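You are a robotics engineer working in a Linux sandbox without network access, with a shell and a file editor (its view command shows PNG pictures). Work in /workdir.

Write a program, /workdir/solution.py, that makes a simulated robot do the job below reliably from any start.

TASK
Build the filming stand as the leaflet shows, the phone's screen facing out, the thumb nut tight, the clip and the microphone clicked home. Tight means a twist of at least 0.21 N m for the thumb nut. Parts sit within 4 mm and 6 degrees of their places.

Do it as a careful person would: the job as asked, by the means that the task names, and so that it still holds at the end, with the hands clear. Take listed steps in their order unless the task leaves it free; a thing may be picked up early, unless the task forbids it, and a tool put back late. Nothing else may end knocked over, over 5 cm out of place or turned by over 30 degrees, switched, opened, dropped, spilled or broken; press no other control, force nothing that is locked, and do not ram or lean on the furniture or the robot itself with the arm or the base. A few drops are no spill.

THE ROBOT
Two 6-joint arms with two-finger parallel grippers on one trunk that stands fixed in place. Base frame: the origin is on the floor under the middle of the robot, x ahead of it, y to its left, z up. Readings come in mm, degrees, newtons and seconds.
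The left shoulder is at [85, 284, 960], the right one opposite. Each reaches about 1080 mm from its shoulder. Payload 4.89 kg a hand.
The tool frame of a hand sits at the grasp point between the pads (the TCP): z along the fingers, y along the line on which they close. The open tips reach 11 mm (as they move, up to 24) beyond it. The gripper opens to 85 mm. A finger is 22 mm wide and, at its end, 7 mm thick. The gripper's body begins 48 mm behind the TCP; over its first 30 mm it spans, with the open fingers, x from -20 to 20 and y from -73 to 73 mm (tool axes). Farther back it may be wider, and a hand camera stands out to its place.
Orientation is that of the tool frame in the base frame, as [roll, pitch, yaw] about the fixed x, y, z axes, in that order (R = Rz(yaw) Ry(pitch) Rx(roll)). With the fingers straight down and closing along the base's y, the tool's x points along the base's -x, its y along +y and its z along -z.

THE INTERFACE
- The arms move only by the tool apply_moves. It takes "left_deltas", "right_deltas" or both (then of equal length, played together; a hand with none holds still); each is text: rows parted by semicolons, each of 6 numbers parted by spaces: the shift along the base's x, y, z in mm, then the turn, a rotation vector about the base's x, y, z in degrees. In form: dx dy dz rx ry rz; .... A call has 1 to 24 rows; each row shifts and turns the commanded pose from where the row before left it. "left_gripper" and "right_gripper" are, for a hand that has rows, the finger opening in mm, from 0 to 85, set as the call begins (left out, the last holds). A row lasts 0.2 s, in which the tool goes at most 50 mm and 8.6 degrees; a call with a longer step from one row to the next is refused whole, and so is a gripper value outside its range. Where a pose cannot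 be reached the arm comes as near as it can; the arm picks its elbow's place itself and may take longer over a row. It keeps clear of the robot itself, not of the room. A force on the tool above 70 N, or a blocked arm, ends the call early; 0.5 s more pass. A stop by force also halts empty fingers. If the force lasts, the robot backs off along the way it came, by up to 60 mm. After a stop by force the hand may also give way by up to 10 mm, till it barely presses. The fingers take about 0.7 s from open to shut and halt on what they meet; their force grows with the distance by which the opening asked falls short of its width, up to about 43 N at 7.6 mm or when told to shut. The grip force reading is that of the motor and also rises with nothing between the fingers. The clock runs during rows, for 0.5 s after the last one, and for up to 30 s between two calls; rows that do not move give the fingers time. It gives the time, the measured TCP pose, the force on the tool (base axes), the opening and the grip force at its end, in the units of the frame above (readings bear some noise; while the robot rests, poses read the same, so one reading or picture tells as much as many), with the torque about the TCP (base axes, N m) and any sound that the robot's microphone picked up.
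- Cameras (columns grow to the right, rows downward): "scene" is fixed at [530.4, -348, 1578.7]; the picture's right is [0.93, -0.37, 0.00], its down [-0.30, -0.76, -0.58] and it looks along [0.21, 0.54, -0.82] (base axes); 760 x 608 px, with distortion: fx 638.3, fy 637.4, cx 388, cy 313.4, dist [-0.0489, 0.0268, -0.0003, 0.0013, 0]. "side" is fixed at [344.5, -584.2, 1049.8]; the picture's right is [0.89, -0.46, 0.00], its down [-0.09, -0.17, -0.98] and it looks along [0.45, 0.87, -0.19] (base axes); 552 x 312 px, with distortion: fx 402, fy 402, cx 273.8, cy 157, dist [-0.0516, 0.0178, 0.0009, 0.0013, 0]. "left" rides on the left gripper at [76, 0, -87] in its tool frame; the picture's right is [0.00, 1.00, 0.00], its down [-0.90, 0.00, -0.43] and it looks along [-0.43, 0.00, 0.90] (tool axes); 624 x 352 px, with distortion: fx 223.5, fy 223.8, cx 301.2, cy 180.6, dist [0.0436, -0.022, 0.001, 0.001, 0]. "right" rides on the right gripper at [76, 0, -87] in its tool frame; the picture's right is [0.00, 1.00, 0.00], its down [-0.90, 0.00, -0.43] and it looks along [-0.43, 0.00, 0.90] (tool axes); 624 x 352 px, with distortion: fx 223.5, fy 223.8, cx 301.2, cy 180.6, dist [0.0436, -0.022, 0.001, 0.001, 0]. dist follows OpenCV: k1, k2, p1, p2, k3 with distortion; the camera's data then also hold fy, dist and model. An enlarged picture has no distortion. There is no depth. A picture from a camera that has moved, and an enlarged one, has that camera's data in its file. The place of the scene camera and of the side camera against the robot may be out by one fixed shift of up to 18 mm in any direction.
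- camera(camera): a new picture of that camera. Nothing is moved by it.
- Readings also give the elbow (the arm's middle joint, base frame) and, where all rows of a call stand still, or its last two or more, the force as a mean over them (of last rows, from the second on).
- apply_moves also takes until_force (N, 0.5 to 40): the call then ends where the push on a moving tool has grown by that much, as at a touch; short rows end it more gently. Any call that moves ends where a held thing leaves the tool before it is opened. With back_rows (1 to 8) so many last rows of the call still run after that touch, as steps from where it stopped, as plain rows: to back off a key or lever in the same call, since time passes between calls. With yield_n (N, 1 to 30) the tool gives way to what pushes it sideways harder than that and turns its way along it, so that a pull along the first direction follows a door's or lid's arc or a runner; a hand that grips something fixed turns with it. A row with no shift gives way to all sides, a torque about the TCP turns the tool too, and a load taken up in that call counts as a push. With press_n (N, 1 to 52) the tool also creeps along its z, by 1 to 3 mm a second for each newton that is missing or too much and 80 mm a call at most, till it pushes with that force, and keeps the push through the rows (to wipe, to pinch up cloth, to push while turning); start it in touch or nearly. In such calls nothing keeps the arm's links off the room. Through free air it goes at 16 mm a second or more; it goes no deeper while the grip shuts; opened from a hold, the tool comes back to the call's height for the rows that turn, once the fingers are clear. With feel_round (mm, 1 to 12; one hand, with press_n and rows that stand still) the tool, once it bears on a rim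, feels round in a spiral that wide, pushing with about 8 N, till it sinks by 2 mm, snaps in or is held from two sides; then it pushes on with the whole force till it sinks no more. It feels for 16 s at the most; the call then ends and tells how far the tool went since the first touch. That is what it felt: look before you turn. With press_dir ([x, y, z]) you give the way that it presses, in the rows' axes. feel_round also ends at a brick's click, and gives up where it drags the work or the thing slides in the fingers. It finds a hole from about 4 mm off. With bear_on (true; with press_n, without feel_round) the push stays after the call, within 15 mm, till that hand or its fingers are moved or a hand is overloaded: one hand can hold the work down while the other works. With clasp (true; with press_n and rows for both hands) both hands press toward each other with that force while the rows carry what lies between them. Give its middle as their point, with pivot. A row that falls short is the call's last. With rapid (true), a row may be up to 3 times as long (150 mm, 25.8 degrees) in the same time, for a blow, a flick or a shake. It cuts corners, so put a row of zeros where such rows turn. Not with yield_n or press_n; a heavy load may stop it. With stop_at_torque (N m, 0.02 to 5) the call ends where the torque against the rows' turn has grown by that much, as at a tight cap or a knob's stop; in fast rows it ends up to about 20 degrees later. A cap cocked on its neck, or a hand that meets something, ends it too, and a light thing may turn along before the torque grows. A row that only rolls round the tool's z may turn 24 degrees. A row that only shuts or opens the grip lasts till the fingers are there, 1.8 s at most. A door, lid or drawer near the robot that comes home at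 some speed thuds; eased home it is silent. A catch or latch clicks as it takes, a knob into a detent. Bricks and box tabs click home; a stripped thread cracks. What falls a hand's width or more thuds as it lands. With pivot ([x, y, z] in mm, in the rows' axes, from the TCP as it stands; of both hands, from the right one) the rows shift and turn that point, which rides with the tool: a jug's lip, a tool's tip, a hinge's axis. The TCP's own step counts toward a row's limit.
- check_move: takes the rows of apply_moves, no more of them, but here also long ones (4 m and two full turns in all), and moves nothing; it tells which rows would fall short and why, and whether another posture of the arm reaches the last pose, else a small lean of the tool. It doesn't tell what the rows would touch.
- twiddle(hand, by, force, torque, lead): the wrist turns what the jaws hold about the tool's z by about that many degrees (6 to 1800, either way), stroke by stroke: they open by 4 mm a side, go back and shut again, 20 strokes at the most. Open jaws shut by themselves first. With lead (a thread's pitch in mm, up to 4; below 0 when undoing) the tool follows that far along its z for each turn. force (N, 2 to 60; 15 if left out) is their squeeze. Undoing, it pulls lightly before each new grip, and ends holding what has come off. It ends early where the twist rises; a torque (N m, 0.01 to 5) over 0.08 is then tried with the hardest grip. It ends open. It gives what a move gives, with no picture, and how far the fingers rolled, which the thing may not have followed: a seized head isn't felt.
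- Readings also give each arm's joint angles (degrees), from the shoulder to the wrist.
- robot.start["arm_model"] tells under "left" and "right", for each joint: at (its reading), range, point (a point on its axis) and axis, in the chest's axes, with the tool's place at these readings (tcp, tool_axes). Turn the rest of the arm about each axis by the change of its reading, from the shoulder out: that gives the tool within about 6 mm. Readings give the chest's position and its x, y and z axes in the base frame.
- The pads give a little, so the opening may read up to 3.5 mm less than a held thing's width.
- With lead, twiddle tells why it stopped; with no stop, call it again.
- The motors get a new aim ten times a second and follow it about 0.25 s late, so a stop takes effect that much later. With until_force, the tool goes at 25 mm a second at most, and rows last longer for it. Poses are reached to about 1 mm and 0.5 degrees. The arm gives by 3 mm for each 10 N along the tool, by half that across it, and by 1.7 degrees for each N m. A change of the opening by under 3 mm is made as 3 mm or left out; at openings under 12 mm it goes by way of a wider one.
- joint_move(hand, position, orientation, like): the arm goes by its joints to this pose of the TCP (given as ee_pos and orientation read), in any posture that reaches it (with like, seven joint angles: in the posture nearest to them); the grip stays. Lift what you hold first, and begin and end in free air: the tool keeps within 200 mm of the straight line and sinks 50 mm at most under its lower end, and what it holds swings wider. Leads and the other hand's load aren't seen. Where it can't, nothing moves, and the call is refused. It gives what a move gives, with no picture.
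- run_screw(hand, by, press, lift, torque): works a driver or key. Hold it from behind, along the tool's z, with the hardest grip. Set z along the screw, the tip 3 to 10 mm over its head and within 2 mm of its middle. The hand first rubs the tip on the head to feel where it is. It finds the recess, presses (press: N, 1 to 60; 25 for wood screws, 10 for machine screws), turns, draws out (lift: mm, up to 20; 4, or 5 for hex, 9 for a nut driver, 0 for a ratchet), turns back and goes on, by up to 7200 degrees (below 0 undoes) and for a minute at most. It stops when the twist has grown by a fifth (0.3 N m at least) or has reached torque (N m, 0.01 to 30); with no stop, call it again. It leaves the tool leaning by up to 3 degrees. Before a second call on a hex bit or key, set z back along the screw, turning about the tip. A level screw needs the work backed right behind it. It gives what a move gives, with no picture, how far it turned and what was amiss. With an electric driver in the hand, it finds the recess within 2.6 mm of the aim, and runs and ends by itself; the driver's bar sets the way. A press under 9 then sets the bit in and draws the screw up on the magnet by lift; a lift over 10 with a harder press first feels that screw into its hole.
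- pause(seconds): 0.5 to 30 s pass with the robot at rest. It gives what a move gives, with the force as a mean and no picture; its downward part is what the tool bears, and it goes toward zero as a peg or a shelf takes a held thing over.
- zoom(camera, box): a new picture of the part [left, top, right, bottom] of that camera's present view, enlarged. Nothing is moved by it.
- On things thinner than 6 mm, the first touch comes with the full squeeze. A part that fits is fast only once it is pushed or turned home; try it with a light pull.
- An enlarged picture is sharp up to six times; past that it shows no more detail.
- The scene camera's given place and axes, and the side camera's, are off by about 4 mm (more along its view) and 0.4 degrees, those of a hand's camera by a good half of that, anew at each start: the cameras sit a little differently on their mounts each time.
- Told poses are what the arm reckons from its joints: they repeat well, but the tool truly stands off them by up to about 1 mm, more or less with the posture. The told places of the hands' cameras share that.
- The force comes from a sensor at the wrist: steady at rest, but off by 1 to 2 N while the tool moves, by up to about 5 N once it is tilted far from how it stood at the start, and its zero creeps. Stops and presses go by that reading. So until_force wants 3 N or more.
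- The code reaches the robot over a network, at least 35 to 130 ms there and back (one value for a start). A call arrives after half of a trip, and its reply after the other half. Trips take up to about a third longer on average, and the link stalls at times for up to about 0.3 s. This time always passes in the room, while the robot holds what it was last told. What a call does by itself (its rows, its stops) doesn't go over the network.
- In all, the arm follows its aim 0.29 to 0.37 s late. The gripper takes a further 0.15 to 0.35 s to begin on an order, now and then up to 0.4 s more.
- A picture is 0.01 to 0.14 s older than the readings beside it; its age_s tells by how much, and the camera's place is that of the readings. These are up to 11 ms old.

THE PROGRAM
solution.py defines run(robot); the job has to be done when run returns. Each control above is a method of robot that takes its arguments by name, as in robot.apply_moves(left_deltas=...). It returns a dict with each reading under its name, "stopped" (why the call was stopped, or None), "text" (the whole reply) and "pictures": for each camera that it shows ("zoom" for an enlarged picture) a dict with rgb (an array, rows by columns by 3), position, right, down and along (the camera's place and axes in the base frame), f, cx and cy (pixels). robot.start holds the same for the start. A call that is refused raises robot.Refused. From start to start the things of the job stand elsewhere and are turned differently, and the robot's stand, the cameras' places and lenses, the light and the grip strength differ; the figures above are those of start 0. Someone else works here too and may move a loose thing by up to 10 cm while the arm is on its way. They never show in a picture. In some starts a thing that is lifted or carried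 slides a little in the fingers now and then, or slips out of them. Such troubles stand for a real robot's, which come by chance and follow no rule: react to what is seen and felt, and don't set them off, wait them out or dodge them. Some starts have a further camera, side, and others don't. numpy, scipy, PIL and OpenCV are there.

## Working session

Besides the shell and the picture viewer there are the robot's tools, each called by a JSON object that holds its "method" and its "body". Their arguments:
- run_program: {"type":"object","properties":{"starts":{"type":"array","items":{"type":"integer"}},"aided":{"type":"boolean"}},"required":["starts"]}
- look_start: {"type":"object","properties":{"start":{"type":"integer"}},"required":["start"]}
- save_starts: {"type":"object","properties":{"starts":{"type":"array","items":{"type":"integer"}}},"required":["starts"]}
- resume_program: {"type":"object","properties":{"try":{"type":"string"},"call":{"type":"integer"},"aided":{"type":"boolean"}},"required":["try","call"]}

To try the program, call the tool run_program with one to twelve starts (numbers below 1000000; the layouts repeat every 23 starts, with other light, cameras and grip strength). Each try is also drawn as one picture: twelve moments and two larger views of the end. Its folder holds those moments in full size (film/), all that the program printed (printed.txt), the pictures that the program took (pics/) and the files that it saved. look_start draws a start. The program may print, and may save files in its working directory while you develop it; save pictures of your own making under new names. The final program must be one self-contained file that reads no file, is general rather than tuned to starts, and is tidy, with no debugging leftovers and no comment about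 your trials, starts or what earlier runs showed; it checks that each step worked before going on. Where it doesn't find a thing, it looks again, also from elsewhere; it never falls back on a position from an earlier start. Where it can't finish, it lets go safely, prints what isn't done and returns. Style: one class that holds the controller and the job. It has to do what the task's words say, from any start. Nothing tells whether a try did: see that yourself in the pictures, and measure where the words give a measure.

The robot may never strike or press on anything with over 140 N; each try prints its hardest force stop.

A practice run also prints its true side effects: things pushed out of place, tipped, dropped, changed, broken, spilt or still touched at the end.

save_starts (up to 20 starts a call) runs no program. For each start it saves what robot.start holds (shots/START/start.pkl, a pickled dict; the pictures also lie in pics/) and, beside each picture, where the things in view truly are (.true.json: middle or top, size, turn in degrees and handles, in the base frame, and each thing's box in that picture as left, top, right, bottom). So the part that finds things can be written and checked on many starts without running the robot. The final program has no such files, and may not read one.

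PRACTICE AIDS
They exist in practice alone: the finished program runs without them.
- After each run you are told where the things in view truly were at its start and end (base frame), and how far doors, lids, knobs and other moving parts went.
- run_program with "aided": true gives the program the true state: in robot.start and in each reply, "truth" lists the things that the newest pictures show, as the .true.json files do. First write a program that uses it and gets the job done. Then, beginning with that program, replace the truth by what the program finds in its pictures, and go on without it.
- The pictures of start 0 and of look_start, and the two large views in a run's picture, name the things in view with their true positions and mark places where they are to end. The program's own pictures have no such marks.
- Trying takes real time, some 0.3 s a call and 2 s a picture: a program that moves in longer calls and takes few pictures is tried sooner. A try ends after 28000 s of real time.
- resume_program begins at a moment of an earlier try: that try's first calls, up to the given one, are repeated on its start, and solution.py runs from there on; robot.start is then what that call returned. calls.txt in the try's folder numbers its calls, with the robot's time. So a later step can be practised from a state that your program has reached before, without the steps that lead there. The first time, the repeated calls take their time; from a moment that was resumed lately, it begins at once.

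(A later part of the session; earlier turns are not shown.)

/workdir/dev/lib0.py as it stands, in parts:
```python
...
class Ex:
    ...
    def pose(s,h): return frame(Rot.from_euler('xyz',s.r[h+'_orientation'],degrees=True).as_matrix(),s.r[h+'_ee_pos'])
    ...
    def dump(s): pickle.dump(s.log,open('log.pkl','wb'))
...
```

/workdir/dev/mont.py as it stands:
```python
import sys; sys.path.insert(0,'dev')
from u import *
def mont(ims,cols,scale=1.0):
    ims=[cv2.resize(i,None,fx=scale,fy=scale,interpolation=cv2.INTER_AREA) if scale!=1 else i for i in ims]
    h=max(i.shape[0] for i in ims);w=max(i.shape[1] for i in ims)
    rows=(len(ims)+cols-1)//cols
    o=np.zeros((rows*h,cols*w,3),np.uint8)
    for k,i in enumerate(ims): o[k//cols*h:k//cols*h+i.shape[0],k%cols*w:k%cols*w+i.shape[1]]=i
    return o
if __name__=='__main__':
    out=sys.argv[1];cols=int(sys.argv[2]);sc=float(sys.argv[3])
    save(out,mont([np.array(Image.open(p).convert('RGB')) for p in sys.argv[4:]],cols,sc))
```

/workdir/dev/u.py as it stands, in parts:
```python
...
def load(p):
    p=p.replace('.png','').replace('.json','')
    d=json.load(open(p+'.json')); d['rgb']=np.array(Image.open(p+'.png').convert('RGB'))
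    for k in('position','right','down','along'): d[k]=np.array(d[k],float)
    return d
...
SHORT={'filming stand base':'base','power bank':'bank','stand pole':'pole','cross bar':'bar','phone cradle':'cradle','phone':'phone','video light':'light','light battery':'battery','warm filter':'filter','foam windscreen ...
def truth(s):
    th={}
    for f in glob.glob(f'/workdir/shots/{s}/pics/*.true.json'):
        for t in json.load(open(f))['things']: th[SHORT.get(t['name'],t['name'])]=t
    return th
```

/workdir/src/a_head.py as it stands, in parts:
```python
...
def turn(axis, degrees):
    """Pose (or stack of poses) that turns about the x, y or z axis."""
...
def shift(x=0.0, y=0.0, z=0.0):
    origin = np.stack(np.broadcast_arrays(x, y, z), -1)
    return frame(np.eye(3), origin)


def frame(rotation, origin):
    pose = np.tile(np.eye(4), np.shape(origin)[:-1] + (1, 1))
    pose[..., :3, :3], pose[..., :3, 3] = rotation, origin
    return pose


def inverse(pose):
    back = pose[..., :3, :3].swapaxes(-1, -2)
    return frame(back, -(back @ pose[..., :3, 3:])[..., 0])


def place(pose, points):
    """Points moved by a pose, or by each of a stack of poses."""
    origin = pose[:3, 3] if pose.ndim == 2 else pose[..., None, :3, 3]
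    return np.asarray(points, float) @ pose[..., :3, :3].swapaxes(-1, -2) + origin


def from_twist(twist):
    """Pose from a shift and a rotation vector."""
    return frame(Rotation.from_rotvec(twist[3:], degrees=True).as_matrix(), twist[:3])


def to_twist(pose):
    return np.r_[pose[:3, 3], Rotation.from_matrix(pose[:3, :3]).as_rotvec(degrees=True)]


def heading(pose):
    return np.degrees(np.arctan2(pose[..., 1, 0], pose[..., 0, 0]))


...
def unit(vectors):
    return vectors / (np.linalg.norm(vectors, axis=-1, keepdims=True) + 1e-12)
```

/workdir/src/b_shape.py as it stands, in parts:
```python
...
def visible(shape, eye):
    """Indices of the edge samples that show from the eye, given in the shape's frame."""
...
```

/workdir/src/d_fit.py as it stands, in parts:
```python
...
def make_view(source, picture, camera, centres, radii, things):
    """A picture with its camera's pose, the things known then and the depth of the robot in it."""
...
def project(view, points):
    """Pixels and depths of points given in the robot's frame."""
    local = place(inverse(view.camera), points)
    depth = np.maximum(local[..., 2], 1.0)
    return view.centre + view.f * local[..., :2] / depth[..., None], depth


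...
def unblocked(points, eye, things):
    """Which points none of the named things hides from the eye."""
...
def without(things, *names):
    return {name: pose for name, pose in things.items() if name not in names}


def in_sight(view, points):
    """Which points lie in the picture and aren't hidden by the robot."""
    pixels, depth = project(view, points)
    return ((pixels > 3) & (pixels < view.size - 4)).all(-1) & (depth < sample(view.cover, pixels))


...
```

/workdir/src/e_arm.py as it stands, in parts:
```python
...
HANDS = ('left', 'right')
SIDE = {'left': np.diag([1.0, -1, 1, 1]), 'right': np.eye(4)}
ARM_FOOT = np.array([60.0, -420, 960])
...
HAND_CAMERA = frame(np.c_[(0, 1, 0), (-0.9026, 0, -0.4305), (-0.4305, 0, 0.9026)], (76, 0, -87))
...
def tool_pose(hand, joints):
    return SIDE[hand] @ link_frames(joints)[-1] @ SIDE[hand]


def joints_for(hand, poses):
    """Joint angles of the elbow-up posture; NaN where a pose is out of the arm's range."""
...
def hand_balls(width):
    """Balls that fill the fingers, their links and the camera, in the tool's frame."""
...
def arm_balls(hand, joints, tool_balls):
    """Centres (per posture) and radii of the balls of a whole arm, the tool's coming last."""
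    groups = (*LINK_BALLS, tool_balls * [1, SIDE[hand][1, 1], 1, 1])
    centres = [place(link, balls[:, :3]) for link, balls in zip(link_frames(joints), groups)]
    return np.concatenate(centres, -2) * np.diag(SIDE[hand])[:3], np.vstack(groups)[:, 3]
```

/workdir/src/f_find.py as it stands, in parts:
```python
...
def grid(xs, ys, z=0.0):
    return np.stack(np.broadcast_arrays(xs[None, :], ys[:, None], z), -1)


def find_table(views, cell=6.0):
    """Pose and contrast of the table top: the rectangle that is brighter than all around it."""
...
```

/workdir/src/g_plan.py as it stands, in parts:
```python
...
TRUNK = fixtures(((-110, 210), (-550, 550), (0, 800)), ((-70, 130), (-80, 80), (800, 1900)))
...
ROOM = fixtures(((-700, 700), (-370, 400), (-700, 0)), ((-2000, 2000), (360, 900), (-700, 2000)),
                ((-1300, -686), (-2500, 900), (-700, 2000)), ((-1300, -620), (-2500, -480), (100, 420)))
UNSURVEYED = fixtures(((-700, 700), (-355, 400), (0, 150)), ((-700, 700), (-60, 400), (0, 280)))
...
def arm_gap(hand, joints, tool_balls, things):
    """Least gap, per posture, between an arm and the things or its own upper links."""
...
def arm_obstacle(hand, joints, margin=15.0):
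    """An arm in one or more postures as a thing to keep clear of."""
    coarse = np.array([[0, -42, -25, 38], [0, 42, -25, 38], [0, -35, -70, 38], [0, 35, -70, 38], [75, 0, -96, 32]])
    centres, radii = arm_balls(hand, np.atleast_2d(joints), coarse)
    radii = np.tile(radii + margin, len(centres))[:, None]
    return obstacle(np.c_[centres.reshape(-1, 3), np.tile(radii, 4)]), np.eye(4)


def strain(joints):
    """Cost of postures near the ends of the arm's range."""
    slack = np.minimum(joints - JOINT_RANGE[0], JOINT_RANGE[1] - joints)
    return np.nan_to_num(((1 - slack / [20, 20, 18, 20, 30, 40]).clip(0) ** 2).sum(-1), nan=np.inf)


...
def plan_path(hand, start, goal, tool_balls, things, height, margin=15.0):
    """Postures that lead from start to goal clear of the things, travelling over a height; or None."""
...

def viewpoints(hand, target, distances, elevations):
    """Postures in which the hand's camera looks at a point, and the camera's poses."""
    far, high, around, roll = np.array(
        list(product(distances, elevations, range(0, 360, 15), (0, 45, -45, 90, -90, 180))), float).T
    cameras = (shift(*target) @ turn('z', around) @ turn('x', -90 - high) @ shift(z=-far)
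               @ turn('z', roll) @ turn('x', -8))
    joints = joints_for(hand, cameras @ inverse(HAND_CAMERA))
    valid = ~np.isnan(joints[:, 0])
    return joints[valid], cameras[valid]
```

```bash
cd /workdir; cat >> src/d_fit.py <<'EOF'


def stitch(tiles):
    """One picture from overlapping enlargements of the same view."""
    f = np.mean([tile['f'] for tile in tiles])
    spans = np.array([[-tile['cx'], -tile['cy'], tile['rgb'].shape[1] - tile['cx'] - 1,
                       tile['rgb'].shape[0] - tile['cy'] - 1] for tile in tiles])
    spans *= np.array([f / tile['f'] for tile in tiles])[:, None]
    low = spans[:, :2].min(0)
    size = tuple((spans[:, 2:].max(0) - low).astype(int))
    total, weights = 0, 0
    for tile, span in zip(tiles, spans):
        warp = np.c_[np.eye(2) * f / tile['f'], span[:2] - low]
        ramp = np.outer(*(np.bartlett(n) + 1e-3 for n in tile['rgb'].shape[:2])) ** 4
        weight = cv2.warpAffine(ramp, warp, size)[..., None] + 1e-30
        total += weight * cv2.warpAffine(tile['rgb'], warp, size, flags=cv2.INTER_CUBIC,
                                         borderMode=cv2.BORDER_REPLICATE)
        weights += weight
    return dict(rgb=(total / weights).round().astype(np.uint8), f=f, cx=-low[0], cy=-low[1])
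EOF
cat > src/z_job.py <<'EOF'


# ---------------------------------------------------------------- the job

class Unfinished(Exception):
    """The job can't go on."""


class StandBuilder:
    """Controls the robot and builds the stand."""

    def __init__(self, robot):
        self.robot, self.reading = robot, robot.start
        self.lenses = robot.start['pictures']
        self.mount_errors = {source: np.eye(4) for source in self.lenses}
        self.table = None
        self.things = {}
        self.clutter = []
        self.held = None
        self.clicks = 0

    # ---- readings and moves

    def call(self, control, **arguments):
        self.reading = getattr(self.robot, control)(**arguments)
        self.clicks += any(sound in self.reading['text'] for sound in ('heard: snap', 'heard: click'))
        return self.reading['stopped']

    def tool(self, hand):
        rotation = Rotation.from_euler('xyz', self.reading[hand + '_orientation'], degrees=True)
        return frame(rotation.as_matrix(), self.reading[hand + '_ee_pos'])

    def joints(self, hand):
        return np.delete(self.reading[hand + '_joint angles'], 2)

    def width(self, hand):
        return float(np.clip(self.reading[hand + '_width'], 0, 85))

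    def rows(self, hand, steps, **options):
        text = '; '.join(' '.join(f'{number:.3f}' for number in step) for step in steps)
        return self.call('apply_moves', **{hand + '_deltas': text}, **options)

    def follow(self, hand, poses, **options):
        """Leads the tool through poses, one row each; returns why it was stopped, if it was."""
        for first in range(0, len(poses), 24):
            path = [self.tool(hand), *poses[first:first + 24]]
            steps = np.array([pose_step(start, end) for start, end in zip(path, path[1:])])
            if np.linalg.norm(steps[0, :3]) > 49 or np.linalg.norm(steps[0, 3:]) > 8.5:
                return 'the tool is off its path'
            stopped = self.rows(hand, steps, **options)
            if stopped:
                return stopped
        return None

    def line(self, hand, goal, pace=20.0, **options):
        """Moves the tool straight to a pose, by pace (mm) a row."""
        start = self.tool(hand)
        step = pose_step(start, goal)
        count = int(max(np.linalg.norm(step[:3]) / pace, np.linalg.norm(step[3:]) / 6)) + 1
        return self.follow(hand, [apply_step(start, step * (i + 1) / count) for i in range(count)], **options)

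    def grip(self, hand, opening):
        return self.rows(hand, np.zeros((5, 6)), **{hand + '_gripper': float(opening)})

    def tool_balls(self, hand):
        return hand_balls(self.width(hand))

    def obstacles(self):
        """Everything that stands still, as a list of (shape, pose)."""
        return ([(shape, np.eye(4)) for shape in TRUNK] + [(shape, self.table) for shape in ROOM + self.clutter]
                + [(SHAPES[name], pose) for name, pose in self.things.items()])

    def other_arm(self, hand):
        return arm_obstacle(OTHER[hand], self.joints(OTHER[hand]))

    def travel(self, hand, goal):
        """Takes an arm to a posture through free air; tells whether it got there."""
        path = plan_path(hand, self.joints(hand), goal, self.tool_balls(hand),
                         self.obstacles() + [self.other_arm(hand)], TABLE_HEIGHT + 165)
        if path is None:
            return False
        return not self.follow(hand, thin_out(tool_pose(hand, path)))

    # ---- pictures

    def camera(self, source):
        lens = self.lenses[source]
        if source in HANDS:
            return self.tool(source) @ HAND_CAMERA @ self.mount_errors[source]
        return frame(np.c_[lens['right'], lens['down'], lens['along']], lens['position']) @ self.mount_errors[source]

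    def view(self, source, boxes):
        """A view made of enlargements of some boxes, given as fractions of the camera's picture."""
        size = np.tile(self.lenses[source]['rgb'].shape[1::-1], 2)
        tiles = [self.robot.zoom(camera=source, box=[round(float(v), 1) for v in box * size])['pictures']['zoom']
                 for box in np.asarray(boxes)]
        balls = [arm_balls(hand, self.joints(hand), hand_balls(self.width(hand))) for hand in HANDS]
        return make_view(source, stitch(tiles) if len(tiles) > 1 else tiles[0], self.camera(source),
                         *map(np.concatenate, zip(*balls)), dict(self.things))

    def panorama(self, source):
        return self.view(source, [(x, y, x + 0.52, y + 0.52) for x, y in product((0, 0.48), repeat=2)])

    def go_and_watch(self, hand, points, distances, elevations, earlier=(), keep_clear=()):
        """Takes a hand to where its camera sees most of some points, from another side than earlier eyes."""
        target = points.mean(0)
        postures, cameras = viewpoints(hand, target, distances, elevations)
        eyes, lens = cameras[:, :3, 3], self.lenses[hand]
        local = place(inverse(cameras), points)
        seen = (np.abs(local[..., :2]) * lens['f'] < 0.45 * local[..., 2:] * lens['rgb'].shape[1::-1]).all(-1)
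        costs = (strain(postures) + np.abs(postures - self.joints(hand)).sum(1) / 500
                 + np.linalg.norm(eyes - target, axis=1) / 400 + 4 * (1 - seen.mean(1)))
        for eye in earlier:
            costs += 2 * np.exp(-(np.linalg.norm(unit(eyes - target) - unit(eye - target), axis=1) / 0.5) ** 2)
        things = self.obstacles() + [self.other_arm(hand), *keep_clear]
        best = np.argsort(costs)[:600]
        best = best[arm_gap(hand, postures[best], self.tool_balls(hand), things) > 25][:60]
        centres, radii = arm_balls(OTHER[hand], self.joints(OTHER[hand]), self.tool_balls(OTHER[hand]))
        for i in best:
            costs[i] += 4 * np.mean(seen[i] & ~past_balls(points, eyes[i], centres, radii))
        return any(self.travel(hand, postures[i]) for i in sorted(best, key=costs.__getitem__)[:5])

    def survey(self):
        views = [self.panorama(source) for source in ('scene', *HANDS)]
        self.table, contrast = find_table(views)
        self.clutter = UNSURVEYED
        for hand, across in zip(HANDS, (-400, 0)):
            points = place(self.table, grid(np.linspace(-280, 280, 6) + across, np.linspace(-330, 150, 5))).reshape(-1, 3)
            for _ in range(2):
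                earlier = [view.camera[:3, 3] for view in views if view.source in HANDS]
                if self.go_and_watch(hand, points, (400, 470, 550, 650), (45, 55, 65, 75, 85), earlier):
                    views.append(self.panorama(hand))
        return views
EOF
python3 - <<'EOF'
p='/workdir/src/a_head.py';s=open(p).read()
s=s.replace('''def heading(pose):''','''def pose_step(start, end):
    """Shift and turn, along and about the robot's axes, from one pose to another."""
    return to_twist(frame(end[:3, :3] @ start[:3, :3].T, end[:3, 3] - start[:3, 3]))


def apply_step(pose, step):
    return frame(from_twist(step)[:3, :3] @ pose[:3, :3], pose[:3, 3] + step[:3])


def heading(pose):''')
open(p,'w').write(s)
p='/workdir/src/e_arm.py';s=open(p).read()
s=s.replace("SIDE = {","OTHER = {'left': 'right', 'right': 'left'}\nSIDE = {")
open(p,'w').write(s)
p='/workdir/src/g_plan.py';s=open(p).read()
s=s.replace('''def viewpoints(''','''def thin_out(poses):
    """Leaves so many of a dense list of poses that each step fits into a row; starts and ends gently."""
    steps = np.array([pose_step(start, end) for start, end in zip(poses, poses[1:])])
    rows = np.maximum(np.linalg.norm(steps[:, :3], axis=1) / 36, np.linalg.norm(steps[:, 3:], axis=1) / 7.5)
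    done = np.cumsum(rows)
    rows *= 1 + np.exp(-done) + np.exp(done - done[-1])
    done = np.r_[0, np.cumsum(rows + 1e-6)]
    places = np.interp(np.linspace(0, done[-1], int(done[-1]) + 2)[1:], done, np.arange(len(done)))
    index = places.astype(int).clip(None, len(steps) - 1)
    return [apply_step(poses[i], steps[i] * (at - i)) for i, at in zip(index, places)]


def past_balls(points, eye, centres, radii):
    """Which points no ball hides from the eye."""
    rays, lengths = unit(points - eye), np.linalg.norm(points - eye, axis=1)
    along = (rays @ (centres - eye).T).clip(0, lengths[:, None])
    return (np.linalg.norm(eye + along[..., None] * rays[:, None] - centres, axis=-1) > radii).all(1)


def viewpoints(''')
open(p,'w').write(s)
EOF
cat > dev/vis.py <<'EOF'
import sys; sys.path.insert(0,'/workdir/dev')
import glob, pickle, time, numpy as np, cv2
from u import save, truth, SHORT
from mont import mont
np.set_printoptions(precision=2,suppress=True,linewidth=170)
for _f in sorted(glob.glob('/workdir/src/[a-z]_*.py')):
    exec(compile(open(_f).read(),_f,'exec'))
def told(z): return frame(np.c_[z['right'],z['down'],z['along']],z['position'])
def toolof(z,h=None):
    h=h or z['cam'];r=z['read']
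    return frame(Rotation.from_euler('xyz',r[h+'_orientation'],degrees=True).as_matrix(),r[h+'_ee_pos'])
def tpose(t,n=None):
    if n=='mic' and t['tilt']>45: return shift(*t['centre'])@turn('z',t['yaw'])@turn('y',95)@shift(0,0,-42)
    return shift(*t['centre'][:2],t['foot_top_z'][0])@turn('z',t['yaw'])
def draw(view,name,pose,up=1,im=None,col=(0,255,0),gain=1.0,crop=False,err=np.eye(4)):
    shape=SHAPES[name];pose=view.camera@inverse(view.camera@err)@pose
    if im is None: im=cv2.resize((255*(view.rgb/255.)**gain).astype(np.uint8),None,fx=up,fy=up,interpolation=cv2.INTER_CUBIC)
    i=visible(shape,place(inverse(pose),view.camera[:3,3]))
    P=place(pose,shape.point[i]);keep=unblocked(P,view.camera[:3,3],without(view.things,name))&in_sight(view,P)
    uv=(project(view,P[keep])[0]+0.5)*up-0.5
    for u in uv.clip(-1e4,1e4): cv2.circle(im,tuple((u*16).astype(int)),11,col,-1,cv2.LINE_AA,4)
    if crop and len(uv):
        a=(uv.min(0)-15).clip(0).astype(int);b=(uv.max(0)+15).astype(int);im=im[a[1]:b[1],a[0]:b[0]]
    return im
def pack(ims,W=1900):
    rows=[[]];w=0
    for i in ims:
        if w+i.shape[1]>W and rows[-1]: rows.append([]);w=0
        rows[-1].append(i);w+=i.shape[1]
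    H=sum(max(i.shape[0] for i in r) for r in rows);o=np.zeros((H,max(sum(i.shape[1] for i in r) for r in rows),3),np.uint8);y=0
    for r in rows:
        x=0
        for i in r: o[y:y+i.shape[0],x:x+i.shape[1]]=i;x+=i.shape[1]
        y+=max(i.shape[0] for i in r)
    return o
def slim(v): return dict(source=v.source,rgb=v.rgb,camera=v.camera,f=v.f,centre=v.centre,cover=v.cover.clip(0,6e4).astype(np.uint16),things=v.things)
def fat(d):
    v=make_view(d['source'],dict(rgb=d['rgb'],f=d['f'],cx=d['centre'][0],cy=d['centre'][1]),d['camera'],np.zeros((0,3)),np.zeros(0),d['things']);v.cover=d['cover'].astype(np.float32);return v
def survey_data(s):
    d=pickle.load(open(sorted(glob.glob(f'/workdir/runs/*_start{s}/survey.pkl'))[-1],'rb'));return [fat(v) for v in d['views']],d['table'],d['truth']
EOF
cat > solution.py <<'EOF'
import sys; sys.path.insert(0,'/workdir/dev')
from vis import *
class Spy:
    def __init__(s,r): s.r=r;s.start=r.start;s.truth={}
    def __getattr__(s,k):
        def f(**a):
            o=getattr(s.r,k)(**a)
            for t in o.get('truth') or []: s.truth[SHORT.get(t['name'],t['name'])]=t
            if o.get('stopped'): print('stopped',o['stopped'])
            return o
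        return f
def run(robot):
    robot=Spy(robot);b=StandBuilder(robot);t=time.time();V=b.survey()
    pickle.dump(dict(views=[slim(v) for v in V],table=b.table,truth=robot.truth),open('survey.pkl','wb'))
    print(len(V),b.reading['time'],round(time.time()-t))
EOF
cat > dev/fake.py <<'EOF'
from vis import *
class Fake:
    """kinematic stand-in"""
    def __init__(s,n): s.start=pickle.load(open(f'/workdir/shots/{n}/start.pkl','rb'));s.r=dict(s.start);s.n=0
    def zoom(s,camera,box):
        p=s.start['pictures'][camera];K=np.array([[p['f'],0,p['cx']],[0,p['fy'],p['cy']],[0,0,1]]);H,W=p['rgb'].shape[:2];k=W/(box[2]-box[0])
        K2=np.array([[p['f']*k,0,(p['cx']-box[0])*k],[0,p['f']*k,(p['cy']-box[1])*k],[0,0,1]])
        return {'pictures':{'zoom':dict(rgb=cv2.undistort(p['rgb'],K,np.array(p['dist']),None,K2),f=K2[0,0],cx=K2[0,2],cy=K2[1,2])}}
    def apply_moves(s,**a):
        for h in HANDS:
            if h+'_deltas' in a:
                T=toolof({'read':s.r},h)
                for row in a[h+'_deltas'].split(';'):
                    d=np.array(row.split(),float);assert np.linalg.norm(d[:3])<50 and np.linalg.norm(d[3:])<8.6;T=apply_step(T,d);s.r['time']+=.2
                s.r[h+'_ee_pos']=T[:3,3];s.r[h+'_orientation']=Rotation.from_matrix(T[:3,:3]).as_euler('xyz',degrees=True);s.r[h+'_joint angles']=np.insert(joints_for(h,T),2,0)
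                if h+'_gripper' in a: s.r[h+'_width']=a[h+'_gripper']
        s.r['time']+=.5;return dict(s.r)
if __name__=='__main__':
    for n in range(12):
        t=time.time();b=StandBuilder(Fake(n));V=b.survey();print(n,len(V),round(b.reading['time']),round(time.time()-t,1),[place(inverse(b.table),v.camera[:3,3]).round().astype(int).tolist() for v in V[3:]],b.joints('left').round(),b.joints('right').round())
EOF
cd dev; python3 fake.py
```

```text
0 7 16 4.3 [[-375, -114, 398], [-78, -170, 332], [315, -84, 451], [122, -88, 454]] [ 19.  49.  39.  86. 117.  95.] [-2. 46. 39. 84. 58. 87.]
1 7 15 4.1 [[-375, -114, 398], [-78, -170, 332], [193, -138, 426], [303, -3, 451]] [ 19.  48.  41.  87. 117.  95.] [-16.  54.  26.  65.  43. 102.]
2 7 13 3.7 [[-304, -450, 532], [-304, -450, 532], [-31, 28, 454], [275, -365, 389]] [ 46.  22.  83. 154.  89. 147.] [-124.   -8.  120.   62.   55.  -11.]
3 7 13 3.9 [[-417, -120, 398], [-283, -121, 454], [192, -141, 426], [337, -284, 389]] [  14.   42.   50.  106.  117. -141.] [-22.  35.  65.  83.  45.  -6.]
4 7 15 4.1 [[-417, -120, 398], [-201, -90, 426], [192, -141, 426], [376, -191, 389]] [  20.   49.   40.   89.  129. -118.] [-19.  47.  40.  61.  49. -21.]
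5 7 14 4.5 [[-417, -120, 398], [-201, -90, 426], [192, -141, 426], [376, -191, 389]] [  18.   47.   44.   93.  129. -121.] [-16.  48.  41.  63.  48. -18.]
6 7 13 4.0 [[-417, -120, 398], [-278, -90, 454], [192, -141, 426], [376, -191, 389]] [  12.   41.   48.   97.  119. -126.] [-18.  48.  39.  61.  49. -20.]
7 7 13 3.8 [[-304, -450, 532], [-304, -450, 532], [-31, 28, 454], [275, -365, 389]] [ 45.  22.  84. 154.  89. 146.] [-123.   -9.  121.   61.   55.  -11.]
8 7 14 4.4 [[-417, -120, 398], [-175, -150, 498], [192, -141, 426], [376, -191, 389]] [  20.   41.   46.   99.  128. -137.] [-21.  49.  45.  65.  37.  19.]
9 7 10 3.9 [[-349, -282, 426], [-349, -282, 426], [191, 101, 385], [-86, -4, 454]] [ 27.  47.  53. 137.  76. 134.] [ -13.   35.   51.   75.  110. -103.]
10 7 12 4.4 [[-304, -450, 532], [-304, -450, 532], [29, -61, 468], [-191, 101, 385]] [ 40.  25.  70. 132.  78.  98.] [-32.  37.  49.  72.  99. 149.]
11 7 13 4.1 [[-417, -120, 398], [-175, -150, 498], [192, -141, 426], [376, -191, 389]] [  19.   42.   46.   99.  128. -137.] [-21.  50.  44.  65.  37.  19.]
```

```bash
cd /workdir; python3 - <<'EOF'
p='/workdir/src/z_job.py';s=open(p).read()
s=s.replace("costs += 2 * np.exp(-(np.linalg.norm(unit(eyes - target) - unit(eye - target), axis=1) / 0.5) ** 2)","costs += 5 * np.exp(-np.linalg.norm(unit(eyes - target) - unit(eye - target), axis=1) / 0.25)")
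open(p,'w').write(s)
EOF
cd dev; python3 fake.py
```

```text
0 7 14 4.6 [[-375, -114, 398], [-78, -170, 332], [377, -184, 389], [122, -88, 454]] [ 19.  49.  39.  86. 117.  95.] [-2. 46. 39. 84. 58. 87.]
1 7 17 3.9 [[-375, -114, 398], [-78, -170, 332], [193, -138, 426], [7, -479, 389]] [ 19.  48.  41.  87. 117.  95.] [ 28.   9.  99. 132. 103.  25.]
2 7 20 3.9 [[-304, -450, 532], [-496, -450, 532], [0, -49, 468], [275, -365, 389]] [  36.   20.   86.  155.   84. -153.] [-124.   -8.  120.   62.   55.  -11.]
3 7 13 4.3 [[-417, -120, 398], [-283, -121, 454], [192, -141, 426], [337, -284, 389]] [  14.   42.   50.  106.  117. -141.] [-22.  35.  65.  83.  45.  -6.]
4 7 15 4.4 [[-417, -120, 398], [-201, -90, 426], [192, -141, 426], [376, -191, 389]] [  20.   49.   40.   89.  129. -118.] [-19.  47.  40.  61.  49. -21.]
5 7 14 4.0 [[-417, -120, 398], [-201, -90, 426], [192, -141, 426], [376, -191, 389]] [  18.   47.   44.   93.  129. -121.] [-16.  48.  41.  63.  48. -18.]
6 7 14 3.8 [[-417, -120, 398], [-208, -39, 426], [192, -141, 426], [376, -191, 389]] [  15.   51.   32.   88.  120. -155.] [-18.  48.  39.  61.  49. -20.]
7 7 20 3.9 [[-304, -450, 532], [-496, -450, 532], [0, -49, 468], [275, -365, 389]] [  35.   20.   86.  154.   84. -153.] [-123.   -9.  121.   61.   55.  -11.]
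8 7 14 4.3 [[-417, -120, 398], [-175, -150, 498], [192, -141, 426], [337, -284, 389]] [  20.   41.   46.   99.  128. -137.] [-18.  33.  69.  88.  44.  -1.]
9 7 15 4.3 [[-349, -282, 426], [-501, -466, 389], [191, 101, 385], [-138, -53, 531]] [ 18.  40.  52. 114.  72. -38.] [  -8.   26.   57.   82.  113. -130.]
10 7 19 3.6 [[-304, -450, 532], [-496, -450, 532], [29, -61, 468], [273, 68, 451]] [  34.   20.   86.  154.   83. -154.] [-80.  39.  48.  46.  60.  63.]
11 7 13 3.9 [[-417, -120, 398], [-175, -150, 498], [192, -141, 426], [337, -284, 389]] [  19.   42.   46.   99.  128. -137.] [-18.  33.  68.  89.  44.  -0.]
```

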